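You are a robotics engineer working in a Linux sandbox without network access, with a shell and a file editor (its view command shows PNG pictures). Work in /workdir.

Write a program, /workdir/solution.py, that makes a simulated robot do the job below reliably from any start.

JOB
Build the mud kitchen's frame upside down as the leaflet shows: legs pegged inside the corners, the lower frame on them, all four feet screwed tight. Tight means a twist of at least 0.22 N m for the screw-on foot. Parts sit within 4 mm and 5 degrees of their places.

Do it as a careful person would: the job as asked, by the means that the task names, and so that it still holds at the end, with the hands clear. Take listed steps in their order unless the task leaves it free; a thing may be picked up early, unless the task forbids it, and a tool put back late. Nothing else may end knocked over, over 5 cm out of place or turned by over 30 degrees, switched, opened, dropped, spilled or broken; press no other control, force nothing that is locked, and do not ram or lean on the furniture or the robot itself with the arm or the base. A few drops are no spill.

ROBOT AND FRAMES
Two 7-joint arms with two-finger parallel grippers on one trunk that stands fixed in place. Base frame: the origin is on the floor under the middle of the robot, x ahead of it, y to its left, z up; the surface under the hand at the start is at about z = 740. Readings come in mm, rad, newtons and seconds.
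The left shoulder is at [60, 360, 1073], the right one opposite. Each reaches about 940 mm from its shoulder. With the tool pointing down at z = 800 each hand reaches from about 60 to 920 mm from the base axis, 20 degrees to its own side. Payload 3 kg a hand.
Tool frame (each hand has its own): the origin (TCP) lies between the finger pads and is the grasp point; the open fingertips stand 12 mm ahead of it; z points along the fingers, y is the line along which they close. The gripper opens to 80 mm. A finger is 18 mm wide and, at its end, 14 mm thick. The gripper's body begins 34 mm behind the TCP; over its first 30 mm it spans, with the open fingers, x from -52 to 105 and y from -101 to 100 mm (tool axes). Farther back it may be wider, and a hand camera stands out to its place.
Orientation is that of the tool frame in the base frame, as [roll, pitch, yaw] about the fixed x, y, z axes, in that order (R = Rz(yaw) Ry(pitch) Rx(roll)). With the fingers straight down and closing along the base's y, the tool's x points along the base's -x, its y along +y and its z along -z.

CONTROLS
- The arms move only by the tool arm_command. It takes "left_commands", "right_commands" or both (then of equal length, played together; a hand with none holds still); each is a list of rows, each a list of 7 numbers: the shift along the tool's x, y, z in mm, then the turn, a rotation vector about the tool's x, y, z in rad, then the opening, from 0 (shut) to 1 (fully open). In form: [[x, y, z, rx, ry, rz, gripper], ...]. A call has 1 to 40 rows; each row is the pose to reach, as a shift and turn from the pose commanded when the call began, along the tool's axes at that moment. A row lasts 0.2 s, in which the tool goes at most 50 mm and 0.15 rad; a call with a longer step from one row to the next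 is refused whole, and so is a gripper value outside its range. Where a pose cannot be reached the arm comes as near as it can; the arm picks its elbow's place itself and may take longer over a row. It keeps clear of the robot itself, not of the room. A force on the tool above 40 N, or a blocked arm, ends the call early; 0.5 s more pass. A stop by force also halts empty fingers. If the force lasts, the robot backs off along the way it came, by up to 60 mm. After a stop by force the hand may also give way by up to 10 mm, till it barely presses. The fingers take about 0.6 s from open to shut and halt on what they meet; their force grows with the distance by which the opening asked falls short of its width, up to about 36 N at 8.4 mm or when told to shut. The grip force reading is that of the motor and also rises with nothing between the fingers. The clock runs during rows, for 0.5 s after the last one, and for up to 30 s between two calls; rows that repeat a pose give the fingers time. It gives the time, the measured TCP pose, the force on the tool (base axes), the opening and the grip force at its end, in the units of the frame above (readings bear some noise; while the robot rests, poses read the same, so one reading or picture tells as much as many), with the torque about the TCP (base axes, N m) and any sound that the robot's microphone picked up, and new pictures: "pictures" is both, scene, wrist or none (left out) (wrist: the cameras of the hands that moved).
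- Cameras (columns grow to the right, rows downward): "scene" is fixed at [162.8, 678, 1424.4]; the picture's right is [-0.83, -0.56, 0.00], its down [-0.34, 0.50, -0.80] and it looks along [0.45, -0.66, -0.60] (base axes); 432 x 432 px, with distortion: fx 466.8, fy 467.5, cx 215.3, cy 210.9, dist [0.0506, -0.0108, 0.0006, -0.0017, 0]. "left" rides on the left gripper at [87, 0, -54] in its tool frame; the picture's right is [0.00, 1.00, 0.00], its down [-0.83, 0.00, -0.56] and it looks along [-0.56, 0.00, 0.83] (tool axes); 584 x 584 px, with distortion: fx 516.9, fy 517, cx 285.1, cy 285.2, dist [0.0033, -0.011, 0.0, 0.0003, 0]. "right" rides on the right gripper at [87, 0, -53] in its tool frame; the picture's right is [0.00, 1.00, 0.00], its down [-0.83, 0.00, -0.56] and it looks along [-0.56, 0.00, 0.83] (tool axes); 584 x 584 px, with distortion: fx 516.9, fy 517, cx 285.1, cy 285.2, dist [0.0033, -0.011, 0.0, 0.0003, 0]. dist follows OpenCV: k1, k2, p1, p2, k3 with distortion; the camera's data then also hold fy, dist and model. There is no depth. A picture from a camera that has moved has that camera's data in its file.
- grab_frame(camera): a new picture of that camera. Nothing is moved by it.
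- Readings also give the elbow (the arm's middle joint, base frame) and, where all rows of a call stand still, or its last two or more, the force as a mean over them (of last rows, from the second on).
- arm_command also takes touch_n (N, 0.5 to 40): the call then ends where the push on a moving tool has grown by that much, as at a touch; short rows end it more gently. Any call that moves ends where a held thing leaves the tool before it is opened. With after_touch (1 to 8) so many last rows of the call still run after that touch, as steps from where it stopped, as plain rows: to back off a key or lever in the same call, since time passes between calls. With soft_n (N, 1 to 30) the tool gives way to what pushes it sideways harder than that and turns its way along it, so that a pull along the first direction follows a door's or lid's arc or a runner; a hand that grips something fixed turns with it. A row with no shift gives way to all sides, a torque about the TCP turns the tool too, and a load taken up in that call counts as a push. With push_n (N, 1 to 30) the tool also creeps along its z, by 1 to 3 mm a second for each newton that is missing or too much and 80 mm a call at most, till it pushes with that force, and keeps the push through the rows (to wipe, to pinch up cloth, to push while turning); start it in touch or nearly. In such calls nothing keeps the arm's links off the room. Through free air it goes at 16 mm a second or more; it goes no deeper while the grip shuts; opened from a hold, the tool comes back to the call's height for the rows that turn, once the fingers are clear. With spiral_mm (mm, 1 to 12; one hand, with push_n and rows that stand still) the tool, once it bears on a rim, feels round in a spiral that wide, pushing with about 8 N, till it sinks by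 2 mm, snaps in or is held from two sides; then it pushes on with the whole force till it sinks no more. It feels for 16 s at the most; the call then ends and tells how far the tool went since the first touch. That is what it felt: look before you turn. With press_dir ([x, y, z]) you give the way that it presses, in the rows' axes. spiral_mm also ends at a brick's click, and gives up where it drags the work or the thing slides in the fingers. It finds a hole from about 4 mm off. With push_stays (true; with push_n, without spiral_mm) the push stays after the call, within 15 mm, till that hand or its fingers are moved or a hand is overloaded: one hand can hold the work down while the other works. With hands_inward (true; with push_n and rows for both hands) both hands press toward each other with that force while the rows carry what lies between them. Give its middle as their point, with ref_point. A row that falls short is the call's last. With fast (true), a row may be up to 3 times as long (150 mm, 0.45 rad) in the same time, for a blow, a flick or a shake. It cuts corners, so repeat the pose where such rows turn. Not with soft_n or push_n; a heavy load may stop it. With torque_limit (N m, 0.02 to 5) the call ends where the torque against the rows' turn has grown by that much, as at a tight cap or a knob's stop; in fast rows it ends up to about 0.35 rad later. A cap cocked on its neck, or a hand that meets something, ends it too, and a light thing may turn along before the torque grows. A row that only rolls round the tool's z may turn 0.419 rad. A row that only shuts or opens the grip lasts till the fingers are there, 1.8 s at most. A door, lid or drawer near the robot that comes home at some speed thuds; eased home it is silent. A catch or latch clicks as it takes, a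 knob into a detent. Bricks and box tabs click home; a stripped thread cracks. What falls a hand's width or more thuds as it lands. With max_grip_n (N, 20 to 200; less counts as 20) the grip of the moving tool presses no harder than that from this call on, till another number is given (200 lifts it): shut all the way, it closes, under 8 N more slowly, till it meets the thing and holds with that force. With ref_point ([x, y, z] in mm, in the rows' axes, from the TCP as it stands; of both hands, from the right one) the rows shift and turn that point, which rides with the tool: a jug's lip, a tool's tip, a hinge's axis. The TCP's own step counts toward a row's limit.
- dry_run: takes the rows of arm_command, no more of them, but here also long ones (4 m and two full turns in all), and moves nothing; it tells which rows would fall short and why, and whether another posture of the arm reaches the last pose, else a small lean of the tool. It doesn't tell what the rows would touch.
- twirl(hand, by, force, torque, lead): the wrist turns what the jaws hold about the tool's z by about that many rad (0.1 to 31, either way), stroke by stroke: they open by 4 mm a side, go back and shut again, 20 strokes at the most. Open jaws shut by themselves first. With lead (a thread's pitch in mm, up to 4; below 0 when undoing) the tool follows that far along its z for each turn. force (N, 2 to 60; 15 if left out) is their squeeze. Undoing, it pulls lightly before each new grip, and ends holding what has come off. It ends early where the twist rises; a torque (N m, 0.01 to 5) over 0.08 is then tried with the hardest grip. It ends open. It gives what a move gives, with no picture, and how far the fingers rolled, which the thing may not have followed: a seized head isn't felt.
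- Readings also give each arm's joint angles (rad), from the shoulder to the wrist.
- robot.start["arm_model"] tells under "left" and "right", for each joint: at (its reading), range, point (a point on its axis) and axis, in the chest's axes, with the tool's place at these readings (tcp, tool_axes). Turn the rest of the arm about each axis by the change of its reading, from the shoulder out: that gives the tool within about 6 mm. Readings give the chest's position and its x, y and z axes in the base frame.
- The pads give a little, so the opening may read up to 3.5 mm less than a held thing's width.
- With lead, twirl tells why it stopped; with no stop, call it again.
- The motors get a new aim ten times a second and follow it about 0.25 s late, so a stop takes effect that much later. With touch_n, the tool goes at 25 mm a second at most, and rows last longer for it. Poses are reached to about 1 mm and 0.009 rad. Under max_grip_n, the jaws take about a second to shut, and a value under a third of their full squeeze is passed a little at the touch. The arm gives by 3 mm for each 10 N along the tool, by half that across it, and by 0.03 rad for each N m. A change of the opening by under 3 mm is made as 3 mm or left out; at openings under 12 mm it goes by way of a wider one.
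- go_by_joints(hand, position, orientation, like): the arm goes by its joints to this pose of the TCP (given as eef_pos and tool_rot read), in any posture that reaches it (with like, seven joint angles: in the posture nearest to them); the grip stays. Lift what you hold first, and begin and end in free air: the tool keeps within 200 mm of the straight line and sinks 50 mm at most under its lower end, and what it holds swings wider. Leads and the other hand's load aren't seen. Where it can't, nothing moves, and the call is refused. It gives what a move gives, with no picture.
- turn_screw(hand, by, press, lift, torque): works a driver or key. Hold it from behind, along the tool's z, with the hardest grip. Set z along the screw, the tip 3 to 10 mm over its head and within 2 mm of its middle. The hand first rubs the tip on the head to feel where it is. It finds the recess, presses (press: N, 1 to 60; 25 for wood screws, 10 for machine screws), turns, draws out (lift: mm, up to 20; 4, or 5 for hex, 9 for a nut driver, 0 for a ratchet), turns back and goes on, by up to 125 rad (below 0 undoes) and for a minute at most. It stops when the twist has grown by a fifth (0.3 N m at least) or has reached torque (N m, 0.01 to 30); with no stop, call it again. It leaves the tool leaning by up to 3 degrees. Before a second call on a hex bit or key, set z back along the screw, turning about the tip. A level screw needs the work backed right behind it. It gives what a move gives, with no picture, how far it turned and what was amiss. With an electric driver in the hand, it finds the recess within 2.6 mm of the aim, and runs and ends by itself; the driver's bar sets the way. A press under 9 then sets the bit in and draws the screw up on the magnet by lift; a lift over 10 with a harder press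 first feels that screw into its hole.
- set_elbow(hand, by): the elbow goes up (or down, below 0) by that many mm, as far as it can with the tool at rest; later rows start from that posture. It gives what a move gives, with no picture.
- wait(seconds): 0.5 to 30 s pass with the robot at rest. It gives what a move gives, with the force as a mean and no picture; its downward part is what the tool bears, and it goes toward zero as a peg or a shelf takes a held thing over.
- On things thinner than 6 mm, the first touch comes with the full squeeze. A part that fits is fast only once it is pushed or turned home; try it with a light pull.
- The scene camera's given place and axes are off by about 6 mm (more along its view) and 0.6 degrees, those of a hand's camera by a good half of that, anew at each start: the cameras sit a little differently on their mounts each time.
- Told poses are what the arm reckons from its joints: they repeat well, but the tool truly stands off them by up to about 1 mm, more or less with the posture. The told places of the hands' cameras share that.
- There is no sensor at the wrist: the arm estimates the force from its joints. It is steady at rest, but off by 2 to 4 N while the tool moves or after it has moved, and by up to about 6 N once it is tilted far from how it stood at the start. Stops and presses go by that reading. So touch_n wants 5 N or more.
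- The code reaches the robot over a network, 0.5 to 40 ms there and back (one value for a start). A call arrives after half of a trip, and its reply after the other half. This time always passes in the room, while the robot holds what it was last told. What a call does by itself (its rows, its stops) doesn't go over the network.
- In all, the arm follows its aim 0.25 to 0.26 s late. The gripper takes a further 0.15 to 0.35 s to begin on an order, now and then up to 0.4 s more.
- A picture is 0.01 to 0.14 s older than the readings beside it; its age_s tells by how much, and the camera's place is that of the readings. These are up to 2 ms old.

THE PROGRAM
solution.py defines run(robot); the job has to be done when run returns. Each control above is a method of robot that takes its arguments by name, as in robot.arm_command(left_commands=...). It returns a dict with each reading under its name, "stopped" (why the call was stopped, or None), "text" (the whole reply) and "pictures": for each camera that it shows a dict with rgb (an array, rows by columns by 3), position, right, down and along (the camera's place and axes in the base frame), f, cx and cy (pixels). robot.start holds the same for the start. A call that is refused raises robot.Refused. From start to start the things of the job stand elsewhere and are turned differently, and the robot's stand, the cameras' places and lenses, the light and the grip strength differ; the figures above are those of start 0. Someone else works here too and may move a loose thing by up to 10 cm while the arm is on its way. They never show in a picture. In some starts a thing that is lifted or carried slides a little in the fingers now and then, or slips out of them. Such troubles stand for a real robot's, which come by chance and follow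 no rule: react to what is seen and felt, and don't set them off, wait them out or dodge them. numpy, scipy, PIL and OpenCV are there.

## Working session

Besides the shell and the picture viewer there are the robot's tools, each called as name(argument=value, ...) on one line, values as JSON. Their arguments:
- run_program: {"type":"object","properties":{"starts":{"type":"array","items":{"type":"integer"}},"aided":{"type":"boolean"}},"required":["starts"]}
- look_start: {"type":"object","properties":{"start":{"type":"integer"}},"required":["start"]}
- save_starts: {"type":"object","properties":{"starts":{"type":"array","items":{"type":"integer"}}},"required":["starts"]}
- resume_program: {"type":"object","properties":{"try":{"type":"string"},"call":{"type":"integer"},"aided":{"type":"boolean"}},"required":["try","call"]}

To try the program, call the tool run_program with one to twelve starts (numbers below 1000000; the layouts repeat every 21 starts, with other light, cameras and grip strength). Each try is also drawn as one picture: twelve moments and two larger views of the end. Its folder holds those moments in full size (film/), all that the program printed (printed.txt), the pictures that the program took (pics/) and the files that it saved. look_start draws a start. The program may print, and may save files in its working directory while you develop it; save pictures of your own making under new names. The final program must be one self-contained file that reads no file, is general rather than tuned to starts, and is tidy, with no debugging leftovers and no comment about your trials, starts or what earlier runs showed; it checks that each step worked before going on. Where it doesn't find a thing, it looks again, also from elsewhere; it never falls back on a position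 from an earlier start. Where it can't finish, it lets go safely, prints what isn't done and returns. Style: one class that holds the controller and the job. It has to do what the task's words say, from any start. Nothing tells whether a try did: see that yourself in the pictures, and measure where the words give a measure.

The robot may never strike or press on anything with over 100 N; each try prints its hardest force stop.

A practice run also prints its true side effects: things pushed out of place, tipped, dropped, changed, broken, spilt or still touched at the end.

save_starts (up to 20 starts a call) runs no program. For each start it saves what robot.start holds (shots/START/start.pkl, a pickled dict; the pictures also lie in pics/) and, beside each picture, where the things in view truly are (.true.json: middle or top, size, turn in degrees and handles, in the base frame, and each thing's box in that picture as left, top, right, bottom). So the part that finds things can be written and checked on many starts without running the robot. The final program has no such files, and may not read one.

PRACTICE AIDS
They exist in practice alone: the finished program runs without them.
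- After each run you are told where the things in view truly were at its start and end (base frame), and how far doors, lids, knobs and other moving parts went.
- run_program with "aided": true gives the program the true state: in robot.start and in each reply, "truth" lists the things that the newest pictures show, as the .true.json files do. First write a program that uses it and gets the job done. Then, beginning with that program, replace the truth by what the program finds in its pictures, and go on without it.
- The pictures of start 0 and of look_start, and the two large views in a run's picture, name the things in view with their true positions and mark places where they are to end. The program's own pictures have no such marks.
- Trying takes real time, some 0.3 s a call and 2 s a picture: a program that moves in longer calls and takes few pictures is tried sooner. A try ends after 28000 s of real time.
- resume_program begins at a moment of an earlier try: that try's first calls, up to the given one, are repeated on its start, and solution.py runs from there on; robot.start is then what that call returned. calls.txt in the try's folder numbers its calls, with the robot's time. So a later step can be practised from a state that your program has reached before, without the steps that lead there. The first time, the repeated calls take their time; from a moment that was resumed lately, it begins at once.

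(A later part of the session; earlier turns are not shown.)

```bash
cd /workdir; cat src/30_find.py
```

```text
    # ---------------------------------------------------------------- finding things by colour

    @staticmethod
    def tints(image):
        """Green over red, green over blue and brightness, all as logarithms."""
        red, green, blue = np.moveaxis(np.log(image.astype(np.float32) + 6), -1, 0)
        return np.stack([green - red, green - blue, green], -1)

    def learn_table_colour(self, views):
        for hand in HANDS:
            tints = np.vstack([self.tints(v.image[::6, ::6]).reshape(-1, 3) for v in views if v.hand == hand])
            self.table_tint[hand] = np.median(tints[(tints[:, 0] > 0.08) & (tints[:, 1] > 0.02)], 0)

    def labels(self, view):
        """Each pixel's colour class. The fingers are left out."""
        if view.labels is None:
            over_red, over_blue, light = np.moveaxis(self.tints(view.image) - self.table_tint[view.hand], -1, 0)
            warm = (over_blue - over_red > 0.16) | (view.image[..., 0] > 251)
            view.labels = np.select([(over_red > -0.13) & (over_blue > -0.12), over_red < -0.8, warm, light < -0.45],
                                    [GREEN, RED, WOOD, BLACK], PALE).astype(np.uint8)
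            p, R, width = view.hands[view.hand]
            view.labels[self.outline(view, hand_solids(width)[:4], p, R, 14)] = UNKNOWN
        return view.labels

    def outline(self, view, solids, p, R, grow):
        """The pixels that the solids cover, grown by some."""
        mask = np.zeros(view.image.shape[:2], np.uint8)
        for solid in solids:
            pixels, depth = self.project(view, solid.corners @ R.T + p)
            if depth.min() > 10:
                hull = cv2.convexHull(pixels.round().astype(np.int32))
                cv2.fillConvexPoly(mask, hull, 1)
                cv2.polylines(mask, [hull], True, 1, 2 * grow + 1)
        return mask > 0

    def unexplained(self, view, parts):
        """The colour classes without what these parts account for."""
        labels = self.labels(view).copy()
        for part in parts:
            for solid, colour in LOOKS[part.kind]:
                covered = self.outline(view, [solid], part.p, part.R, 2)
                labels[covered & ((labels == colour) | (part.kind == 'frame') & (labels == BLACK))] = UNKNOWN
        return labels

    def labels_at(self, view, labels, points):
        pixels, depth = self.project(view, points)
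        shown = self.in_picture(view, pixels, depth, 0)
        column, row = np.moveaxis((pixels * shown[..., None]).round().astype(int), -1, 0)
        return labels[row, column] * shown

    def evidence(self, views, labels, points, colour):
        """How surely something of this colour fills each point: no view may see the table through it."""
        seen = np.array([self.labels_at(view, own, points) for view, own in zip(views, labels)])
        votes = (seen > GREEN if colour is None else seen == colour).sum(0)
        if colour != GREEN:
            votes -= 2 * (seen == GREEN).sum(0)
        return (votes.clip(0) / ((seen != UNKNOWN).sum(0) + 0.3)).astype(np.float32)

    @staticmethod
    def grid(xs, ys, z, cell=CELL):
        x, y = np.meshgrid(np.arange(xs[0], xs[1] + 0.1, cell), np.arange(ys[0], ys[1] + 0.1, cell))
        return np.stack([x, y, np.full(x.shape, z)], -1)

    def candidates(self, kind, rest, views, known, area, count):
        """The likeliest poses of a part that rests on the table turned by rest, best first."""
        corners = SHAPES[kind].corners @ rest.T
        origin = Z * (TABLE - corners[:, 2].min())
        half = int(np.linalg.norm(corners[:, :2], axis=1).max() / CELL) + 6
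        area = np.array(area) + np.array([-half, half]) * CELL
        labels = [self.unexplained(view, known) for view in views]
        layers = []
        for level in np.arange(TABLE + 10, origin[2] + corners[:, 2].max() - 5, 45):
            local = (self.grid(*[(-half * CELL, half * CELL)] * 2, level) - origin) @ rest
            for solid, colour in LOOKS[kind]:
                depth = depth_in([solid], local)
                inside, ring = depth > 1.5, (depth < -4) & (depth > -14)
                if inside.any():
                    layers.append((self.evidence(views, labels, self.grid(*area, level), colour),
                                   (inside / inside.sum() - ring / ring.sum()).astype(np.float32)))
        yaws = np.linspace(0, 2 * np.pi, max(24, 2 * half), endpoint=False)
        best, best_yaw = np.zeros((2,) + layers[0][0].shape)
        for yaw in yaws:
            spin = cv2.getRotationMatrix2D((half, half), -yaw / DEG, 1)
            score = np.mean([cv2.filter2D(filled, -1, cv2.warpAffine(kernel, spin, kernel.shape))
                             for filled, kernel in layers], 0)
            best_yaw[score > best] = yaw
            best = np.maximum(best, score)
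        places = self.grid(*area, origin[2])
        best[depth_in([self.table_top], places) < -25] = 0
        peaks = np.argwhere((best == ndimage.maximum_filter(best, 9)) & (best > 0.2))
        peaks = sorted(map(tuple, peaks), key=lambda at: -best[at])[:count]
        return [Record(kind=kind, p=places[at], R=turn(Z * best_yaw[at]) @ rest, score=best[at]) for at in peaks]

    def agreement(self, part, views, known):
        """The share of the part's visible face that has its colour, and how many points that rests on."""
        marks = []
        for solid, colour in LOOKS[part.kind]:
            middle = solid.corners.mean(0)
            points = (middle + (solid.corners - middle) * np.linspace(0, 0.7, 6)[:, None, None]).reshape(-1, 3)
            points = points @ part.R.T + part.p
            for view in views:
                seen = self.labels_at(view, self.labels(view), points)
                shown = (seen != UNKNOWN) & ~self.hidden(view, points, others=[k for k in known if k is not part])
                marks.append(seen[shown] == colour)
        marks = np.concatenate(marks)
        return marks.sum() / max(len(marks), 1), len(marks)

    def find(self, kind, views, known, area, wanted, rests=(np.eye(3),)):
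        """Up to so many parts of this kind that the views show in the area, besides the known ones."""
        tried = [part for rest in rests for part in self.candidates(kind, rest, views, known, area, wanted + 4)]
        found = []
        for part in sorted(tried, key=lambda part: -part.score):
            others = known + found
            if len(found) == wanted or self.clearance(part, others) < -12:
                continue
            if self.confirm(part, views, others):
                found.append(part)
        return found

    def confirm(self, part, views, known):
        """Fits a part that rests on the table to the views, and tells whether they bear it out."""
        others = [other for other in known if other is not part]
        tries = []
        for yaw in (0, 30, -30) if part.kind == 'leg' and part.R[2, 2] > 0.9 else (0,):
            tries.append(Record(kind=part.kind, p=part.p, R=turn(Z * yaw * DEG) @ part.R))
            round_foot = part.kind == 'foot' and abs(part.R[2, 2]) > 0.9
            self.fit(tries[-1:], views, [ON_TABLE[:5] + [1e-5 if round_foot else 0.1]], (8, 5, 3, 2), others)
            if tries[-1].quality > 0.75:
                break
        best = max(tries, key=lambda tried: tried.quality)
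        if (best.quality < 0.45 or best.support < 20 or self.clearance(best, others) < -4
                or self.agreement(best, views, others)[0] < 0.6):
            return False
        vars(part).update(vars(best))
        return True

    def clearance(self, part, others):
        if not others:
            return np.inf
        return gaps(blocks_at(SHAPES[part.kind].blocks, part.p[None], part.R[None]), self.obstacles(parts=others))[0]

    def learn_table_top(self, views):
        places = self.grid(*WORKSPACE, TABLE, 6.0)
        green = self.evidence(views, [self.labels(view) for view in views], places, GREEN) > 0.55
        regions, _ = ndimage.label(ndimage.binary_opening(green, iterations=3))
        sizes = np.bincount(regions.ravel())
        sizes[0] = 0
        outline = cv2.convexHull(places[sizes[regions] > 0.1 * sizes.max()][:, :2].astype(np.float32))[:, 0]
        self.table_top = prism(outline, 0, 2 * TABLE)
        self.table_area = list(zip(outline.min(0), outline.max(0)))

    def first_sight(self, views):
        """Finds the parts by colour and learns from them how the cameras sit."""
        self.learn_table_colour(views)
        self.learn_table_top(views)
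        for kind, count in COUNT.items():
            for part in self.candidates(kind, np.eye(3), views, self.parts, self.table_area, count + 3):
                if part.score > 0.5 and self.clearance(part, self.parts) > -8 and len(self.of_kind(kind)) < count:
                    self.parts.append(part)
        self.fit(self.parts, views, [ON_TABLE] * len(self.parts), (14, 10, 7, 5, 3, 2), cameras=True)
        for leaflet in self.candidates('leaflet', np.eye(3), views, [], self.table_area, 1):
            leaflet.R = turn(Z * wrap(heading(leaflet.R[:, 0]), np.pi))
            self.fit([leaflet], views, [ON_TABLE], (16, 12, 8, 5, 3))
            self.parts.append(leaflet)

    def take_stock(self, views):
        """Brings all poses up to date, and searches the table for what isn't where it was."""
        first = not self.parts
        if first:
            self.first_sight(views)
        seated = [seat.part for seat in self.seats if seat.part]
        for kind, count in COUNT.items():
            known = [part for part in self.parts if kind != 'frame' or part not in seated]
            for part in self.of_kind(kind):
                if part not in seated and not self.confirm(part, views, known):
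                    self.parts.remove(part)
            if kind == 'frame':
                if not self.of_kind(kind):
                    self.parts += self.find(kind, views, [], self.table_area, 1)
                self.adopt_frame(views)
        for kind, count in COUNT.items():
            if len(self.of_kind(kind)) < count:
                self.parts += self.find(kind, views, self.parts, self.table_area, count - len(self.of_kind(kind)), RESTS[kind])
        if first:
            parts = self.loose() + [self.frame]
            self.fit(parts, views, [ON_TABLE] * len(parts), (3, 2), cameras=True)
        for leg in self.loose('leg'):
            if self.hole_evidence(leg, views) < 0:
                leg.R = leg.R @ turn(Z * np.pi / 2)

    def adopt_frame(self, views):
        """Takes the frame as found, the same way round as before, and checks what should sit in it."""
        if not self.of_kind('frame'):
            raise Setback('the frame is not to be seen')
        before, self.frame = self.frame, self.of_kind('frame')[0]
        if before is not None and self.frame.R[:, 0] @ before.R[:, 0] < 0:
            self.frame.R = self.frame.R @ turn(Z * np.pi)
        self.settle()
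        for seat in self.seats:
            if seat.part and self.agreement(seat.part, views, self.parts)[0] < 0.4:
                self.parts.remove(seat.part)
                seat.part = None

    def settle(self):
        """Lets the fitted parts follow the frame."""
        for seat in self.seats:
            if seat.part:
                seat.part.p, seat.part.R = pose_in(self.frame, seat.p, seat.R)

    def hole_evidence(self, leg, views):
        """Above zero if the leg's cross hole shows where its pose has it, below if on the other two faces."""
        evidence = 0.0
        for view, normal in itertools.product(views, (X, -X, Y, -Y)):
            spots = [(0, 0), (-1.5, 0), (1.5, 0), (0, -1.5), (0, 1.5), (0, -16), (0, -12), (0, 12), (0, 16)]
            points = np.array([15 * normal + across * np.cross(Z, normal) + (LEG_HOLE + up) * Z for across, up in spots])
            points = pose_in(leg, points, leg.R)[0]
            pixels, depth = self.project(view, points)
            facing = unit(self.camera(view)[0] - points[0]) @ leg.R @ normal
            if facing > 0.2 and self.in_picture(view, pixels, depth).all() and not self.hidden(view, points, leg).any():
                column, row = pixels.round().astype(int).T
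                light = view.image[row, column].mean(1)
                darkness = 1 - light[:5].min() / np.median(light[5:])
                evidence += facing * np.clip(darkness - 0.2, -0.2, 0.2) * (1 if normal[0] else -1)
        return evidence

    def stud_tip(self, view, expected):
        """Finds a stud's flat end near where it is expected: an even disc that differs from all around it."""
        places = expected + self.grid((-10, 10), (-10, 10), 0, 0.25).reshape(-1, 3)
        spokes = turn(Z * np.arange(16)[:, None] * np.pi / 8) @ X
        points = places[:, None] + np.concatenate([spokes * radius for radius in (1.2, 2.6, 3.5)])
        colours = cv2.remap(view.image, self.project(view, points)[0].astype(np.float32), None, cv2.INTER_LINEAR)
        contrast = np.linalg.norm(colours - colours[:, :32].mean(1, keepdims=True), axis=2)
        score = np.quantile(contrast[:, 32:], 0.25, axis=1) / (contrast[:, :32].mean(1) + 3)
        return places[score.argmax()] if score.max() > 2.3 else expected

    def of_kind(self, kind, parts=None):
        return [part for part in (self.parts if parts is None else parts) if part.kind == kind]
```

```bash
cd /workdir; cat src/40_plan.py src/50_handle.py
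```

```text
    # ---------------------------------------------------------------- choosing grasps and places

    def loose(self, kind=None):
        seated = [seat.part for seat in self.seats]
        return [part for part in self.parts if part.kind not in ('frame', 'leaflet') and part not in seated
                and kind in (None, part.kind)]

    def open_seats(self, kind):
        return [seat for seat in self.seats if seat.kind == kind and seat.part is None]

    def ease(self, hand, places, turns, opening, fixed, backs=(0, 45, 100)):
        """How comfortably the arm holds each pose and backs away from it: up to 30, below zero if it can't."""
        ease = np.full(len(places), 30.0)
        for back in backs[:2]:
            ease = np.minimum(ease, self.posture(hand, places - back * turns[:, :, 2], turns).slack)
        for back in backs:
            left = np.flatnonzero(ease > 0)
            if len(left):
                blocks = self.arm_blocks(hand, places[left] - back * turns[left, :, 2], turns[left], opening)
                room = np.minimum(gaps(blocks, fixed, 20), self.headroom(blocks[:, 4:]) - 5)
                ease[left] = np.minimum(ease[left], 2 * room - 3)
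        return ease

    def off_table(self, places, turns):
        """How far the tool must rise from each pose for its fingers to clear the table."""
        return (2.5 - self.headroom(blocks_at(hand_blocks(40)[:2], places, turns))).clip(0)

    def grasps(self, part, fixed, fitting, hands=HANDS):
        """The ways to take the part among the fixed blocks, best first. Each holds the tool's pose in the part's frame."""
        table, ways = GRASPS[part.kind], []
        index = np.flatnonzero(table.fits & (part.R[2, 2] > 0.98) if fitting else (part.R @ table.R)[:, 2, 2] < -0.6)
        if not len(index):
            return ways
        places, turns = pose_in(part, table.p[index], table.R[index])
        rise = self.off_table(places, turns)
        places[:, 2] += rise
        for hand in hands:
            ease = np.where(rise < 9, self.ease(hand, places, turns, table.opening, fixed), -1)
            twist = self.posture(hand, places, turns).twist
            merit = ease - table.cost[index] - np.abs(twist) - 12 * np.arccos(-turns[:, 2, 2].clip(-1, 1)) * (not fitting)
            ways += [Record(hand=hand, p=(places[i] - part.p) @ part.R, R=table.R[index[i]], ease=ease[i], index=index[i],
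                            twist=twist[i], merit=merit[i] - 12 * self.failures.count((part, hand, index[i])))
                     for i in np.flatnonzero(ease > 0)]
        return sorted(ways, key=lambda way: -way.merit)

    def seat_ease(self, hand, seat, frame, grasps):
        """How comfortably the hand brings a part to its seat in a frame that stands so, for each of the grasps."""
        table = GRASPS[seat.kind]
        alike = (seat.R @ seat.alike)[:, None]
        places, turns = pose_in(frame, seat.p + (alike @ table.p[grasps, :, None])[..., 0], alike @ table.R[grasps])
        places, turns = places.reshape(-1, 3), turns.reshape(-1, 3, 3)
        fixed = self.obstacles(parts=self.of_kind('leaflet'))
        ease = self.ease(hand, places, turns, table.opening, fixed, (0, 70))
        if seat.kind == 'peg':
            places = places - (PEG_SHAFT + 16) * frame.R @ seat.R[:, 0]
            ease = np.minimum(ease, self.ease(hand, places, turns, table.opening, fixed, (0, 70)) + 10)
        return ease.reshape(len(alike), -1).max(0)

    def frame_way(self, goal):
        """Frame poses along its way to the goal, lifted over the flat parts."""
        lift = FRAME_LIFT * Z
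        places, turns = self.line((self.frame.p + lift, self.frame.R), (goal.p + lift, goal.R), 20.0)
        return np.vstack([self.frame.p + lift, places]), np.concatenate([self.frame.R[None], turns])

    def frame_sweep(self, goal):
        """The blocks that the frame fills on its way to the goal and there."""
        outer = blocks_of([SHAPES['frame'].bounds])
        there = blocks_at(outer, goal.p, goal.R)
        return there if goal is self.frame else np.concatenate([there, blocks_at(outer, *self.frame_way(goal))[:, 0]])

    def in_the_way(self, goal):
        """The loose parts that keep the frame from going to the goal."""
        if goal is self.frame:
            return []
        sweep = self.frame_sweep(goal)
        return [part for part in self.loose() if gaps(self.obstacles(parts=[part])[None], sweep[:1])[0] < 12
                or part.kind == 'leg' and gaps(self.obstacles(parts=[part])[None], sweep)[0] < 18]

    def later_obstacles(self, part, frame):
        """What will stand about when the part's turn comes, with the frame standing so."""
        kinds = ORDER[ORDER.index(part.kind) + 1:] + ('leaflet',)
        others = [other for other in self.loose() + self.of_kind('leaflet') if other.kind in kinds]
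        blocks = BUILT[:1] if part.kind == 'leg' else BUILT
        return np.concatenate([self.obstacles([part], others), blocks_at(blocks, frame.p, frame.R)])

    def pairings(self, kind, frame, later=False):
        """Shares out the loose parts of a kind among its open seats, as things stand now or will stand later.

        Each pair names the hands that reach the seat, and the best way to take the part for it, if there is one.
        """
        parts, seats = self.loose(kind), self.open_seats(kind)
        fitting = np.flatnonzero(GRASPS[kind].fits)
        serves = {(seat, hand): self.seat_ease(hand, seat, frame, fitting) for seat in seats for hand in HANDS}
        costs, pairs = np.zeros((len(parts), len(seats))), {}
        for i, part in enumerate(parts):
            ways = self.grasps(part, self.later_obstacles(part, frame) if later else self.obstacles([part]), True)
            for j, seat in enumerate(seats):
                merits = {way: way.merit + serves[seat, way.hand][way.index] for way in ways
                          if min(way.ease, serves[seat, way.hand][way.index]) > 4 * later}
                way = max(merits, key=merits.get, default=None)
                distance = np.linalg.norm(pose_in(frame, seat.p, seat.R)[0] - part.p)
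                costs[i, j] = (distance / 100) ** 2 - merits.get(way, -200)
                pairs[i, j] = Record(part=part, seat=seat, way=way,
                                     hands=[hand for hand in HANDS if serves[seat, hand][0] > 8])
        return [pairs[at] for at in zip(*linear_sum_assignment(costs))]

    def outlook(self):
        """The pairings of all loose parts, each as it will be when its turn comes."""
        return [pair for kind in ORDER for pair in self.pairings(kind, self.work_pose, later=True)]

    def work_poses(self):
        """The frame poses in which a hand reaches every seat, those with least to be moved first."""
        frame = self.frame
        yaw = heading(frame.R[:, 0])
        goals = [frame] + [Record(kind='frame', p=np.array([x, y, TABLE]), R=turn(Z * (yaw + wrap(to - yaw, np.pi))))
                           for x in range(520, 721, 20) for y in range(-160, 161, 20) for to in np.arange(70, 111, 10) * DEG]
        rigid = self.obstacles(self.loose())
        stuck, costs = {part for part in self.loose() if not self.grasps(part, rigid, False)}, {}
        for goal in goals:
            footprint = pose_in(goal, SHAPES['frame'].bounds.corners, goal.R)[0]
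            inside = depth_in([self.table_top], footprint).min()
            if (goal is frame or inside > -35) and stuck.isdisjoint(blocking := self.in_the_way(goal)):
                costs[goal] = ((goal is not frame) * (1 + np.linalg.norm(goal.p[:2] - (600, 0)) / 100 + (inside < 10))
                               + len(blocking) + 0.4 * len(self.of_kind('leg', blocking)))
        for goal in sorted(costs, key=costs.get):
            if (all(any(self.seat_ease(hand, seat, goal, [0])[0] > 15 for hand in HANDS) for seat in self.seats)
                    and (goal is frame or self.frame_grasp(goal, self.loose()))):
                yield goal

    def choose_work_pose(self):
        """Settles where to build, by thinking some clearly different poses through."""
        costs = {}
        for goal in self.work_poses():
            if all(other is self.frame or np.abs(goal.p - other.p).max() > 25 or goal.R[0] @ other.R[0] < 0.98
                   for other in costs):
                costs[goal] = self.rehearse(goal)
                if len(costs) >= 4 and min(costs.values()) < 20 or len(costs) >= 25:
                    break
        if not costs:
            raise Setback('there is no room to build')
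        self.work_pose = min(costs, key=costs.get)

    def rehearse(self, goal):
        """How many moves it takes to get ready for building at the goal; 20 and more if that can't be done."""
        poses = {part: (part.p, part.R) for part in self.parts}
        self.work_pose, moves = goal, 0
        while moves < 15 and (plan := self.next_clearing()):
            plan.part.p, plan.part.R = plan.spot.p, plan.spot.R
            moves += 2 if plan.part is self.frame else 1
            if plan.part is self.frame:
                self.work_pose = self.frame
        moves += sum(5 if self.grasps(pair.part, self.later_obstacles(pair.part, goal), False) else 20
                     for pair in self.outlook() if not pair.way)
        moves += 100 * (self.work_pose is not self.frame)
        for part, pose in poses.items():
            part.p, part.R = pose
        return moves

    def next_clearing(self):
        """What to move next so that the frame stands at its work pose and all parts can be taken; None if nothing."""
        blocking, pairs = self.in_the_way(self.work_pose), self.outlook()
        awkward = sorted((pair for pair in pairs if pair.part in blocking or not pair.way),
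                         key=lambda pair: pair.part not in blocking)
        hindrances = (self.hindering_legs(pair.part) for pair in awkward)
        plans = itertools.chain(
            (self.parking(pair.part, pair.hands) for pair in awkward),
            (self.parking(pair.part, pair.hands, room) for legs, room in hindrances for pair in pairs if pair.part in legs),
            (self.parking(part, hands=None) for part in blocking))
        plan = next(filter(None, plans), None)
        if plan or blocking or self.work_pose is self.frame:
            return plan
        way = self.frame_grasp(self.work_pose)
        return way and Record(part=self.frame, way=way, spot=self.work_pose)

    def frame_grasp(self, goal, without=()):
        """A way to hold the frame's crossbar with which it can be carried to the goal, or None."""
        fixed = self.obstacles([self.frame, *without])
        places, turns = self.frame_way(goal)
        if gaps(blocks_at(BUILT[:1], places, turns), fixed).min() > 5:
            for way in self.grasps(self.frame, fixed, False):
                if self.ease(way.hand, places + turns @ way.p, turns @ way.R, 50, fixed, (-FRAME_LIFT, 0)).min() > 0:
                    return way
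        return None

    def free_places(self, part, reserved):
        """Poses, right way up, clear of all else, of the frame's way and of the reserved blocks; nearest first."""
        model = SHAPES[part.kind]
        spots = self.grid((360, 840), (-720, 720), TABLE - model.corners[:, 2].min(), 30).reshape(-1, 3)
        turns = turn(Z * np.arange(-180, 180, 30)[:, None] * DEG) @ turn(Z * heading(part.R[:, 0]))
        places, turns = np.repeat(spots, len(turns), 0), np.tile(turns, (len(spots), 1, 1))
        kept = depth_in([self.table_top], places[:, None] + model.bounds.corners @ turns.transpose(0, 2, 1)).min(1) > 20
        places, turns = places[kept], turns[kept]
        blocks = blocks_at(blocks_of([model.bounds]), places, turns)
        sweep = self.frame_sweep(self.work_pose)
        fixed = np.concatenate([self.obstacles([part, self.frame]), sweep if part.kind == 'leg' else sweep[:1],
                                self.frame_sweep(self.frame), reserved])
        room = gaps(blocks, fixed, 50)
        cost = np.linalg.norm(places - part.p, axis=1) + 40 * np.linalg.norm(turn_of(turns @ part.R.T), axis=1) - 4 * room
        for pair in self.outlook() if part.kind == 'leg' else ():
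            if pair.part.kind != 'leg' and not pair.way:
                cost += 6 * (220 - np.linalg.norm(places - pair.part.p, axis=1)).clip(0)
        order = np.argsort(cost)
        order = order[room[order] > 16]
        return places[order], turns[order]

    def parking(self, part, hands, reserved=NOTHING):
        """A way to hold the part and a place to put it, from which one of the hands can fit it later; or None."""
        fixed, opening = self.obstacles([part]), GRASPS[part.kind].opening
        ways = self.grasps(part, fixed, False)
        if not ways:
            return None
        places, turns = self.free_places(part, reserved)
        later, suits, plans = self.later_obstacles(part, self.work_pose), {}, {}
        for hand in HANDS:
            for way in [way for way in ways if way.hand == hand][:20]:
                tool_places, tool_turns = places + turns @ way.p, turns @ way.R
                posture = self.posture(hand, tool_places, tool_turns)
                near = np.flatnonzero((posture.slack > 20) & (np.abs(posture.twist - way.twist) < 2.5)
                                      & (tool_turns[:, 2, 2] < -0.6))
                near = near[self.off_table(tool_places[near], tool_turns[near]) < 2][:600] if len(near) else near
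                for i in near[self.ease(hand, tool_places[near], tool_turns[near], opening, fixed) > 15][:150]:
                    spot = Record(kind=part.kind, p=places[i], R=turns[i])
                    if i not in suits:
                        suits[i] = hands is None or any(way.ease > 15 for way in self.grasps(spot, later, True, hands))
                    if suits[i]:
                        plans[hand] = np.linalg.norm(spot.p - part.p) - 10 * way.merit, Record(part=part, way=way, spot=spot)
                        break
                if hand in plans:
                    break
        return min(plans.values(), key=lambda plan: plan[0])[1] if plans else None

    def hindering_legs(self, part):
        """The fewest loose legs that must go before the part can be taken, and the blocks that the arm needs then."""
        legs = [leg for leg in self.loose('leg') if leg is not part]
        choices = []
        for way in self.grasps(part, self.obstacles([part] + legs), False)[:60]:
            p, R = pose_in(part, way.p, way.R)
            blocks = self.arm_blocks(way.hand, p - np.outer((0, 45, 100), R[:, 2]), np.array([R] * 3), 50)
            choices.append(([leg for leg in legs if gaps(blocks, self.obstacles(parts=[leg])).min() < 4],
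                            np.concatenate(blocks)))
        return min(choices, key=lambda choice: len(choice[0]), default=([], NOTHING))

    # ---------------------------------------------------------------- looking, taking and putting down

    @staticmethod
    def survey_pose(hand, x, y, yaw):
        side = 1 if hand == 'left' else -1
        return np.array([x, side * y, 1200.0]), aim(side * yaw * DEG)

    def go_home(self, hand):
        p, R = self.survey_pose(hand, *SURVEY[-1])
        return np.linalg.norm(self.tool(hand)[0] - p) < 30 or self.travel(hand, p, R)

    def go(self, hand, p, R):
        """Travels to the pose, with the other hand out of the way."""
        self.go_home(self.other(hand))
        arrived = self.travel(hand, p, R)
        if self.held[hand]:
            self.check_grip(hand)
        if not arrived:
            raise Setback(f"the {hand} hand didn't get through")

    def survey(self):
        """Looks the whole table over with both hands, and from other places too if something isn't found."""
        self.unseen, views = UNSEEN, []
        for hand in sorted(HANDS, key=lambda hand: -abs(self.tool(hand)[0][1])) * 2:
            self.go_home(hand)
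        for aside in (0, 60, -60):
            for hand in HANDS:
                self.opening[hand] = 80
                for x, y, yaw in SURVEY:
                    if self.travel(hand, *self.survey_pose(hand, x + aside, y - abs(aside), yaw + aside / 2)):
                        views.append(self.look(hand))
                self.go_home(hand)
            self.take_stock(views)
            if all(len(self.of_kind(kind)) == count for kind, count in COUNT.items()):
                break
        self.unseen = NOTHING
        if len(self.open_seats('leg')) < COUNT['leg']:
            self.work_pose = self.frame
        else:
            self.choose_work_pose()

    def look_at(self, hand, target, distance, tilts, yaws=np.arange(24) * 15 * DEG):
        """A view with the target in its middle, from the handiest of the given tool turns."""
        turns = np.array([aim(yaw, tilt * DEG) for tilt in tilts for yaw in yaws])
        places = target - turns @ (CAMERA_PLACE + distance * CAMERA_AXIS)
        posture = self.posture(hand, places, turns)
        cost = np.abs(posture.twist - self.posture(hand, *self.tool(hand)).twist) + np.arange(len(turns)) // len(yaws)
        self.go_home(self.other(hand))
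        usable = np.flatnonzero((posture.slack > 8) & (self.room(hand, places, turns) > 12))
        for i in usable[np.argsort(cost[usable])][:4]:
            if self.travel(hand, places[i], turns[i]):
                return self.look(hand)
        raise Setback(f"the {hand} hand didn't get a view")

    def hover(self, hand, p, R):
        """A view of a grasp, from over it."""
        self.go(hand, self.within_reach(hand, p + R @ (25, 0, -110), R), R)
        return self.look(hand)

    def recheck(self, part, view):
        """Measures a resting part anew, and makes sure that its neighbours are where they were."""
        before = part.p
        if not self.confirm(part, [view], self.parts) or np.linalg.norm(part.p - before) > 10:
            raise Setback(f"the {part.kind} isn't where it was")
        for other in self.loose():
            share, count = self.agreement(other, [view], self.parts)
            if count > 30 and share < 0.25:
                raise Setback(f"a {other.kind} isn't where it was")

    def hold(self, hand, part):
        p, R = self.tool(hand)
        part.in_hand = (part.p - p) @ R, R.T @ part.R
        self.held[hand] = part

    def tool_for(self, hand, p, R):
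        """The tool's pose that puts what it holds at this pose."""
        offset, turned = self.held[hand].in_hand
        facing = R @ turned.T
        return p - facing @ offset, facing

    def carry(self, hand, poses, step, **options):
        """Takes what the hand holds through the poses. Returns why it stopped early, if it did."""
        stops = [self.tool(hand)] + [self.tool_for(hand, *pose) for pose in poses]
        pieces = [self.line(start, end, step) for start, end in zip(stops, stops[1:])]
        stopped = self.follow(hand, *(np.concatenate(x) for x in zip(*pieces)), **options)
        self.check_grip(hand)
        return stopped

    def bring(self, hand, p, R):
        """Carries what the hand holds through free air to the pose, and returns the view from there."""
        self.go(hand, *self.tool_for(hand, p, R))
        return self.check_load(hand)

    def gripping(self, hand):
        return self.held[hand] is not None and self.width(hand) > GRASPS[self.held[hand].kind].width / 3

    def check_grip(self, hand):
        kind = self.held[hand].kind
        if abs(self.width(hand) - GRASPS[kind].width) > 4:
            raise Setback(f"the {kind} isn't between the fingers as it should be")

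    def check_load(self, hand):
        """Measures how the part sits in the fingers, and returns the view."""
        self.check_grip(hand)
        part, view, axes = self.held[hand], self.look(hand), np.kron(np.eye(2), self.tool(hand)[1])
        tries = []
        for spread in (IN_HAND[part.kind], SLID):
            tries.append(Record(kind=part.kind, p=part.p, R=part.R))
            self.fit(tries[-1:], [view], [axes @ np.diag(np.square(spread)) @ axes.T], (8, 5, 3, 2), [])
        best = tries[1] if tries[1].quality > tries[0].quality + 0.1 else tries[0]
        if best.quality < 0.4:
            raise Setback(f'the {part.kind} sits badly in the fingers')
        vars(part).update(vars(best))
        self.hold(hand, part)
        return view

    def pick(self, part, way):
        hand, table = way.hand, GRASPS[part.kind]
        self.attempt = part, hand, way.index
        self.opening[hand] = table.opening
        self.recheck(part, self.hover(hand, *pose_in(part, way.p, way.R)))
        p, R = pose_in(part, way.p, way.R)
        self.go(hand, p - 40 * R[:, 2], R)
        self.move(hand, p - 20 * R[:, 2], R, step=20)
        if self.move(hand, p, R, step=10, touch_n=12):
            raise Setback(f'the fingers met something on the way to the {part.kind}')
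        self.set_jaws(hand, 0, max_grip_n=200)
        self.hold(hand, part)
        part.origin = Record(p=part.p, R=part.R)
        self.check_grip(hand)
        self.shift(hand, FRAME_LIFT * Z, step=15)
        self.check_load(hand)

    def let_go(self, hand, back=55):
        """Opens the fingers and draws them away along their own axis."""
        self.set_jaws(hand, GRASPS[self.held[hand].kind].opening)
        self.held[hand] = None
        self.shift(hand, -back * self.tool(hand)[1][:, 2], step=25)

    def put_down(self, hand, spot):
        """Lowers the held part from just over the spot till it rests there, and checks that it does."""
        part = self.held[hand]
        self.move(hand, *self.tool_for(hand, spot.p - Z, spot.R), step=4, touch_n=10)
        grasp = self.tool(hand)
        self.let_go(hand)
        part.p, part.R = spot.p, spot.R
        self.recheck(part, self.hover(hand, *grasp))

    def free_hands(self):
        """Puts what the hands still hold back where it was taken, and raises them clear of the work."""
        for hand, part in self.held.items():
            if self.gripping(hand):
                if part.kind == 'peg' and self.clearance(part, [self.frame]) < 3:
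                    self.shift(hand, -(PEG_SHAFT + 5) * part.R[:, 0], step=8)
                self.shift(hand, 35 * Z, step=8)
                if self.travel(hand, *self.tool_for(hand, part.origin.p + 30 * Z, part.origin.R)):
                    self.put_down(hand, part.origin)
                elif self.gripping(hand):
                    self.shift(hand, (TABLE - self.tool(hand)[0][2]) * Z, step=5, touch_n=8)
                    self.let_go(hand)
            if self.held[hand]:
                self.parts.remove(part)
                self.held[hand] = None
            p, R = self.tool(hand)
            if p[2] < TABLE + 260:
                self.set_jaws(hand, min(self.width(hand) + 12, 80))
                self.shift(hand, -40 * R[:, 2], step=20)
                twist = np.clip(self.posture(hand, p, R).twist, *(self.twist_range(hand) + (0.5, -0.5)))
                self.travel(hand, *self.upright(hand, np.r_[p[:2], TABLE + 300], twist))

    def relocate(self, plan):
        """Takes a part or the frame to the planned spot."""
        part, hand, spot = plan.part, plan.way.hand, plan.spot
        frame_way = list(zip(*self.frame_way(spot)))[1:]
        self.pick(part, plan.way)
        if part is self.frame:
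            self.carry(hand, frame_way, 42)
            self.check_load(hand)
        else:
            self.bring(hand, spot.p + 30 * Z, spot.R)
        self.put_down(hand, spot)
        if part is self.frame:
            self.work_pose = self.frame
```

```bash
cd /workdir; cat src/60_job.py src/70_run.py devtail.py mk.sh; cat tmp/exphead.py; cat stats.py; cat show.py
```

```text
    # ---------------------------------------------------------------- fitting the parts

    def see_frame(self, view):
        """Measures the frame's place anew."""
        seated = [seat.part for seat in self.seats if seat.part]
        held = [part for part in self.held.values() if part]
        before = self.frame.p, self.frame.R
        for reaches, play in ((8, 5, 3, 2), 3), ((24, 16, 10, 6, 3, 2), 10):
            self.frame.p, self.frame.R = before
            self.fit([self.frame], [view], [[play, play, 0.1, 0.0005, 0.0005, play / 300]], reaches,
                     seated + held + self.loose('leg'))
            self.settle()
            if self.frame.quality > 0.6:
                return
        if self.frame.quality < 0.45:
            raise Setback("the frame isn't where it was")

    def turn_at(self, hand, seat, rises=(0, 60)):
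        """Of the turns in which the held part fills its seat, the one that suits the arm best; in the frame's axes."""
        def comfort(R):
            poses = [self.tool_for(hand, *pose_in(self.frame, seat.p + rise * Z, R)) for rise in rises]
            postures = [self.posture(hand, *pose) for pose in poses]
            return min(min(posture.slack, 30) - abs(posture.twist) for posture in postures)
        return max(seat.R @ seat.alike, key=comfort)

    def fit_leg(self, hand, seat):
        """Leans the leg, feels its low corner into a corner of the socket, and stands it up on the way down."""
        leg, R = self.held[hand], self.turn_at(hand, seat)

        def leaning(corner, lean, inset, height):
            tilt = turn(np.cross(Z, corner) * lean * DEG)
            low = seat.p * (1, 1, 0) + corner * (15.5 - inset) + (FRAME_TOP + height) * Z
            return pose_in(self.frame, low - tilt @ corner * 15, tilt @ R)

        def comfort(corner):
            p, facing = self.tool_for(hand, *leaning(corner, 12, 4.5, 22))
            return min(self.posture(hand, p, facing).slack, 60) + min(self.room(hand, p[None], facing[None])[0], 15)

        for corner in sorted((np.array([x, y, 0]) for x in (1, -1) for y in (1, -1)), key=comfort, reverse=True)[:3]:
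            self.see_frame(self.bring(hand, *leaning(corner, 12, 4.5, 22)))
            self.carry(hand, [leaning(corner, 12, 4.5, 4)], 20)
            steps = (12, 4.5, -3.3), (12, -5, -3.3), (12, -5, -7), (8, -4, -9), (4, -3, -12), (0, -1, -18)
            self.carry(hand, [leaning(corner, *step) for step in steps], 4, touch_n=12)
            for _ in range(3):
                self.carry(hand, [leaning(corner, 0, 0.5, -59)], 5, touch_n=8)
                if leg.p[2] < TABLE + FRAME_FLOOR + 4:
                    self.let_go(hand, 70)
                    return
                if leg.p[2] > TABLE + FRAME_TOP - 8:
                    break
            self.shift(hand, (TABLE + FRAME_TOP + 22 - leg.p[2]) * Z, step=10)
        raise Setback("the leg doesn't go into its socket")

    def fit_peg(self, hand, seat):
        """Slides the peg most of the way in, lets go and pushes it home with the shut fingers."""
        peg, inward = self.held[hand], seat.R[:, 0]

        def out_by(gap, up=0.0, side=0.0):
            return pose_in(self.frame, seat.p - gap * inward + (0, side, up), seat.R)

        def gap():
            return (out_by(0)[0] - peg.p) @ self.frame.R @ inward

        for offset in PROBES[:9, :2]:
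            self.see_frame(self.bring(hand, *out_by(PEG_SHAFT + 16, up=70)))
            self.carry(hand, [out_by(PEG_SHAFT + 16, *offset)], 30)
            self.carry(hand, [out_by(PEG_SHAFT + 5, *offset)], 10)
            self.carry(hand, [out_by(PEG_SHAFT - 10, *offset)], 3, touch_n=6)
            self.see_frame(self.look(hand))
            if gap() < PEG_SHAFT - 5:
                break
            self.carry(hand, [out_by(PEG_SHAFT + 16, *offset)], 10)
        else:
            raise Setback("the peg doesn't find its hole")
        for _ in range(3):
            if not self.carry(hand, [out_by(13)], 4, touch_n=6):
                break
        self.set_jaws(hand, GRASPS['peg'].opening)
        self.held[hand], seat.part = None, peg
        self.shift(hand, self.frame.R @ inward * -42, step=20)
        self.push_peg(hand, seat)

    def push_peg(self, hand, seat):
        inward, R = self.frame.R @ seat.R[:, 0], self.frame.R @ seat.R @ aim(0, 20 * DEG)
        home = pose_in(self.frame, seat.p + 8 * Z, seat.R)[0] - (PEG_HEAD + 13) * inward
        self.opening[hand] = 0
        self.go(hand, home - 45 * inward, R)
        self.move(hand, home - 18 * inward, R, step=6)
        self.move(hand, home + 3 * inward, R, step=3, touch_n=15)
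        self.shift(hand, -30 * inward, step=15)

    def fit_rail(self, hand, seat):
        """Sets the rail, sloping a little, first on the stud under the camera and then on the far one."""
        rail, half = self.held[hand], RAIL_HALF[seat.kind] - 15
        middle, level = pose_in(self.frame, seat.p, self.turn_at(hand, seat))
        end = np.sign(rail.in_hand[1][0, 0])
        near, far = (np.array([side * end * half, 0, -9 * (seat.kind == 'long rail')]) for side in (1, -1))
        sloping = level @ turn(Y * end * 10 / (2 * half))

        def set_on(hole, point):
            return point - sloping @ hole, sloping

        def engages(hole, tip):
            self.carry(hand, [set_on(hole, tip + 4 * Z)], 10)
            miss = (tip - rail.p - rail.R @ hole) * (1, 1, 0)
            if np.linalg.norm(miss) > 0.6:
                self.shift(hand, miss)
            self.shift(hand, (tip - rail.p - rail.R @ hole - 7 * Z) * Z, step=3, touch_n=6)
            self.check_load(hand)
            return (rail.p + rail.R @ hole - tip)[2] < -3.5

        tip = middle + level @ (end * half, 0, FRAME_FLOOR + LEG_TIP - RAIL_LEVEL)
        for probe in PROBES[[0, 0, 1, 2, 3, 4]]:
            tip = self.stud_tip(self.bring(hand, *set_on(near, tip + level @ (end * 22, 30, 22))), tip)
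            self.carry(hand, [set_on(near, tip + 12 * Z)], 20)
            if engages(near, tip + level @ probe):
                break
            self.shift(hand, 25 * Z, step=10)
        else:
            raise Setback(f"the {rail.kind} doesn't find the first stud")
        if not any(engages(far, tip + level @ (probe - 2 * end * half * X)) for probe in PROBES):
            raise Setback(f"the {rail.kind} doesn't find the second stud")
        self.carry(hand, [(rail.p - 4 * Z, level)], 4, touch_n=7)
        self.rub_down(hand, seat, self.tool(hand)[0][2] + middle[2] - rail.p[2] - 1)
        self.let_go(hand)

    def rub_down(self, hand, seat, height):
        """Presses a rail down till the tool is at that height, working its shoulders past the other rails' edges."""
        start = self.tool(hand)[0]
        along, outward = self.frame.R @ seat.R[:, 0], self.frame.R @ unit(seat.p * (1, 1, 0))
        for side in (0, 1, -1, 0) if seat.kind == 'short rail' else (0, 0):
            place = (start + 1.8 * side * along + abs(side) * outward)[:2]
            self.move(hand, np.r_[place, max(height, self.tool(hand)[0][2] - 2)], step=2)
            self.move(hand, np.r_[place, height], step=3, touch_n=7)

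    def fit_foot(self, hand, seat):
        """Sets the foot on its stud till a light pull shows that the thread has it, and screws it down."""
        foot = self.held[hand]
        tip = pose_in(self.frame, seat.p * (1, 1, 0) + (FRAME_FLOOR + LEG_TIP) * Z, seat.R)[0]
        facing = self.upright(hand, tip + 15 * Z, self.twist_range(hand)[0] + 0.2)[1]
        R = turn(Z * heading(facing @ foot.in_hand[1][:, 0]))

        def catches(point):
            self.carry(hand, [(point + 12 * Z, R)], 25)
            self.carry(hand, [(point + 3 * Z, R)], 10)
            if not self.carry(hand, [(point - 7 * Z, R)], 2, touch_n=5):
                return False
            self.shift(hand, Z)
            return self.shift(hand, 7 * Z, step=2, touch_n=6)

        for probes in PROBES[:1], PROBES[:5], PROBES:
            tip = self.stud_tip(self.bring(hand, tip + 22 * Z - 45 * facing[:, 0], R), tip)
            if any(catches(tip + facing @ probe) for probe in probes):
                break
            self.shift(hand, 20 * Z, step=10)
        else:
            raise Setback("the foot doesn't catch on its stud")
        axis = np.r_[foot.p[:2], tip[2] + 11]
        self.held[hand], seat.part = None, foot
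        self.set_jaws(hand, 45)
        for stroke in range(7):
            self.move(hand, axis - (stroke + 0.5) * THREAD_PITCH * STROKE / (2 * np.pi) * Z)
            self.roll(hand, self.twist_range(hand)[0] + 0.15 - SENSE[hand] * self.now[hand + '_joint angles'][6])
            self.set_jaws(hand, 0, max_grip_n=20)
            resisted = self.roll(hand, STROKE, torque_limit=0.2)
            self.set_jaws(hand, 45)
            if resisted:
                break
        self.tighten(hand, seat)

    def roll(self, hand, angle, **options):
        count = int(abs(angle) / 0.41) + 1
        rows = [[0, 0, 0, 0, 0, angle * (i + 1) / count, self.opening[hand] / 80] for i in range(count)]
        return self.take(self.robot.arm_command(**{hand + '_commands': rows}, **options))

    def tighten(self, hand, seat):
        """Turns the foot between the open fingers till it takes the twist asked for."""
        self.set_jaws(hand, 0, max_grip_n=200)
        for _ in range(5):
            stopped = self.take(self.robot.twirl(hand=hand, by=12.0, lead=THREAD_PITCH, force=20, torque=FOOT_TWIST))
            if stopped:
                seat.tight = 'torque asked' in stopped
                break
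        self.set_jaws(hand, 55)
        self.shift(hand, 50 * Z, step=25)

    def inspect(self, hand, seat):
        """Looks at a fitted part, and notes whether it sits in its place."""
        p, R = pose_in(self.frame, seat.p, seat.R)
        self.opening[hand] = 80
        target = p + (120 if seat.kind == 'leg' else 0) * Z
        view = self.look_at(hand, target, 280, (-30, -20) if seat.kind == 'peg' else (0, -15, 10))
        self.see_frame(view)
        part, (p, R) = seat.part, pose_in(self.frame, seat.p, seat.R)
        tries = []
        for out in (0, 6, 13, 25) if seat.kind == 'peg' else (0,):
            tries.append(Record(kind=seat.kind, p=p - out * R[:, 0], R=R))
            self.fit(tries[-1:], [view], [[3, 3, 3, 0.02, 0.02, 0.02]], (8, 5, 3, 2), [o for o in self.parts if o is not part])
        best = max(tries, key=lambda tried: tried.quality)
        seat.offset = (best.p - p) @ R, turn_of(R.T @ best.R) / DEG, best.quality

    # ---------------------------------------------------------------- the job

    def fit_next(self, kind):
        pairs = self.pairings(kind, self.frame)
        if not pairs:
            raise Setback(f'a {kind} is missing')
        ready = [pair for pair in pairs if pair.way]
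        if not ready:
            plans = (self.parking(pair.part, pair.hands) for pair in pairs)
            plan = next(filter(None, plans), None)
            if not plan:
                raise Setback(f'no {kind} can be taken')
            self.relocate(plan)
            return
        pair = max(ready, key=lambda pair: pair.part.p[0] if kind == 'leg' else pair.way.ease)
        hand, seat = pair.way.hand, pair.seat
        if 'rail' in kind:
            middle = pose_in(self.frame, seat.p, seat.R)[0]
            self.see_frame(self.look_at(hand, middle, 300, (-10, -25, 5)))
        self.pick(pair.part, pair.way)
        {'leg': self.fit_leg, 'peg': self.fit_peg, 'foot': self.fit_foot}.get(kind, self.fit_rail)(hand, seat)
        seat.part = pair.part
        self.settle()
        self.inspect(hand, seat)

    def next_step(self):
        """Does what comes next. Tells whether there was anything left to do."""
        kinds = [kind for kind in ORDER if self.open_seats(kind)]
        if not kinds:
            return False
        plan = kinds[0] == 'leg' and self.next_clearing()
        if plan:
            self.relocate(plan)
        elif self.work_pose is not self.frame:
            raise Setback("the frame's way can't be cleared")
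        else:
            self.fit_next(kinds[0])
        return True

    def build(self):
        """Works step by step. It looks the table over at first, after each setback and at the end."""
        unsure = True
        for _ in range(MOST_STEPS):
            try:
                if unsure:
                    self.free_hands()
                    self.survey()
                self.attempt = None
                worked = self.next_step()
                if unsure and not worked:
                    break
                unsure = not worked
            except (Setback, self.robot.Refused) as setback:
                print(f'setback: {setback}')
                self.failures.append(self.attempt)
                unsure = True
                if len(self.failures) > MOST_SETBACKS:
                    break

import pickle, time, copy, types, traceback, sys
np.set_printoptions(precision=2,suppress=True,linewidth=170)
exec(open('/workdir/pk.py').read())
LOG=open('log.txt','w',buffering=1)
def log(*a): print(*a,file=LOG)
class Spy:
    def __init__(s,robot):
        s.r=robot; s.start=robot.start; s.n=0; s.Refused=robot.Refused; s.truth={}; s.last=robot.start
    def __getattr__(s,name):
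        f=getattr(s.r,name)
        def call(**k):
            r=f(**k); s.n+=1; s.last=r
            for t in r.get('truth') or []: s.truth[t['name']]=t
            if name not in('grab_frame','dry_run'):
                h=k.get('hand') or ('left' if 'left_commands' in k else 'right')
                opts={a:b for a,b in k.items() if not a.endswith('commands') and a!='hand'}
                where='<'.join([x.name for x in traceback.extract_stack()[:-1] if x.name not in('follow','move','shift','travel','<module>')][::-1][:2])
                log(f" #{s.n} {r['clock']:.0f}s {where} {h[0]} n{len(k.get(h+'_commands',[]))} p{r[h+'_eef_pos']} F{r[h+'_contact_force']} w{r[h+'_grip_width']}",opts or '',('STOP '+r['stopped'].replace('the force on the tool','F').replace('stopped in ','')[:110]) if r['stopped'] else '', ('SOUND '+str([(a,b) for a,b in r.items() if 'sound' in a or 'hear' in a])) if any('sound' in a or 'hear' in a for a in r) else '')
            return r
        return call
class Dev(Builder):
    def __init__(s,robot,state=None):
        if state:
            vars(s).update(pload(state)); s.robot=Spy(robot); s.now=robot.start; s.robot.n=s.calls
        else: super().__init__(Spy(robot))
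    def look(s,hand):
        v=super().look(hand)
        rec=dict(vars(v)); rec['image']=None; rec['rgb']=cv2.imencode('.jpg',v.rgb,[cv2.IMWRITE_JPEG_QUALITY,97,cv2.IMWRITE_JPEG_SAMPLING_FACTOR,0x111111])[1]; rec['truth']=s.robot.last.get('truth')
        pdump((rec,[dict(vars(p)) for p in s.parts],s.mount),f'v{s.robot.n:04d}.pkl')
        log(f' #{s.robot.n} look {hand[0]}','<'.join([x.name for x in traceback.extract_stack()[:-1]][::-1][:3]))
        return v
    def fit(s,parts,views,*a,**k):
        before=[(p.p.copy(),p.R.copy()) for p in parts]
        super().fit(parts,views,*a,**k)
        if len(views)==1 and len(parts)==1:
            p=parts[0]; log(f'    fit {p.kind} {p.p} d{p.p-before[0][0]} r{turn_of(p.R@before[0][1].T)/DEG} q{p.quality:.2f} n{p.support}')
    def state(s):
        s.calls=s.robot.n; pdump({k:v for k,v in vars(s).items() if k not in('robot','now')},f's{s.robot.n:04d}.pkl'); log('STATE',s.robot.n)
    def next_step(s):
        s.state()
        try: return super().next_step()
        except Exception as e:
            log('SETBACK',s.robot.n,e,'>'.join(f.name for f in traceback.extract_tb(e.__traceback__)[2:])); s.state(); raise
    def stud_tip(s,v,e):
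        t=super().stud_tip(v,e); log('    stud',t,t-e); return t
    def rehearse(s,g):
        c=super().rehearse(g); log('REHEARSE',g.p,c); return c
    def pick(s,part,way):
        log('PICK',part.kind,way.hand,part.p,'tilt %.0f'%np.degrees(np.arccos(np.clip(-(part.R@way.R)[2,2],-1,1))),'ease %.0f'%way.ease); super().pick(part,way)
    def put_down(s,hand,spot):
        log('PUT',spot.p); super().put_down(hand,spot)
    def inspect(s,hand,seat):
        super().inspect(hand,seat); log('INSPECT',seat.kind,seat.p,*seat.offset)
def run(robot):
    j=Dev(robot,STATE); t0=time.time()
    try:
        if STATE and STEPS:
            for _ in range(STEPS):
                if not j.next_step(): break
        else: j.build()
    except Exception as e:
        print('FAIL',repr(e)[:200],'call',j.robot.n,'>'.join(f.name for f in traceback.extract_tb(e.__traceback__)[1:])); log(traceback.format_exc())
    j.state()
    print('seated',sum(s.part is not None for s in j.seats),'clock %.0f real %.0f'%(j.now['clock'],time.time()-t0))
# usage: mk.sh [statefile [steps]]
cd /workdir; (cat src/*.py devtail.py; if [ -n "$1" ]; then echo "STATE='$(realpath $1)'; STEPS=${2:-60}"; else echo "STATE=None"; fi) > solution.py; python3 -m py_compile solution.py
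import numpy as np
np.set_printoptions(precision=2,suppress=True,linewidth=170)
class E:
    def __init__(s,robot,h): s.r=robot; s.h=h; s.now=robot.start; s.S={'left':-1,'right':1}[h]
    def say(s,tag,r):
        s.now=r; h=s.h
        print(tag,'p',r[h+'_eef_pos'],'F',r[h+'_contact_force'],'T',r[h+'_ft_torque'],'w',r[h+'_grip_width'],(r['stopped'] or '')[:50],r.get('heard',''))
        return r['stopped']
    def cmd(s,tag,rows,**k): return s.say(tag,s.r.arm_command(**{s.h+'_commands':rows},**k))
    def roll(s,tag,a,g,z=0,step=.41,**k):
        n=int(abs(a)/step)+1; return s.cmd(tag,[[0,0,z*(i+1)/n,0,0,a*(i+1)/n,g/80] for i in range(n)],**k)
    def q(s): return s.S*s.now[s.h+'_joint angles'][6]
    def z(s): return s.now[s.h+'_eef_pos'][2]
    def down(s,tag,d,g,n=1,**k): return s.cmd(tag,[[0,0,d*(i+1)/n,0,0,0,g/80] for i in range(n)],**k)
    def truth(s):
        r=s.r.grab_frame(camera=s.h); p=s.now[s.h+'_eef_pos']
        t=min((t for t in r['truth'] if 'foot' in t['name']),key=lambda t:np.linalg.norm(np.subtract(t['centre'],p)))
        print('    TRUTH',t['centre'],t['yaw'],t['tilt'])
import sys,glob,re
for d in sorted(glob.glob(f'/workdir/runs/{sys.argv[1]}_start*')):
    out=[];cur=None
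    for l in open(d+'/log.txt'):
        if l.startswith('PICK'):
            k=l[5:].split(' left')[0].split(' right')[0]; cur=[k[0].upper() if 'rail' in k else k[:2] if k[0]=='f' else k[0],0,'']; out.append(cur)
        elif cur and l.startswith('PUT'): cur[2]+='>'
        elif l.startswith('SETBACK'): out.append(['!'+l.split()[1],0,''])
        elif cur and re.search(r'look . (fit_peg|check_load<bring<fit_leg|check_load<engages)|roll<catches . n13 .*hard',l): cur[1]+=1
    print(d.split('_')[-1],' '.join(f"{a}{n or ''}{c}" for a,n,c in out))
# show.py RUNDIR n1,n2 [o|f] [x0,y0,x1,y1]   o: overlay, f: overlay only
import sys
exec(open('/workdir/dev.py').read()); exec(load_src())
J=offline(0); ims=[]
run=glob.glob(f'/workdir/runs/0{sys.argv[1]}*')[0]
for n in sys.argv[2].split(','):
    f=min(glob.glob(run+'/v*.pkl'),key=lambda f:abs(int(f[-8:-4])-int(n)))
    v=load_view(J,f)
    im=draw(J,v,J.parts,2) if len(sys.argv)>3 and sys.argv[3]=='o' else cv2.resize(v.rgb[:,:,::-1],None,fx=2,fy=2,interpolation=cv2.INTER_CUBIC)
    if len(sys.argv)>4:
        x0,y0,x1,y1=[2*int(x) for x in sys.argv[4].split(',')]; im=im[y0:y1,x0:x1]
    im=cv2.resize(im,(520,int(520*im.shape[0]/im.shape[1])),interpolation=cv2.INTER_AREA)
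    cv2.putText(im,f[-8:-4],(5,25),0,.8,(0,255,255),2); ims.append(im)
grid(ims,'/workdir/tmp/a.png',min(3,len(ims)))
```

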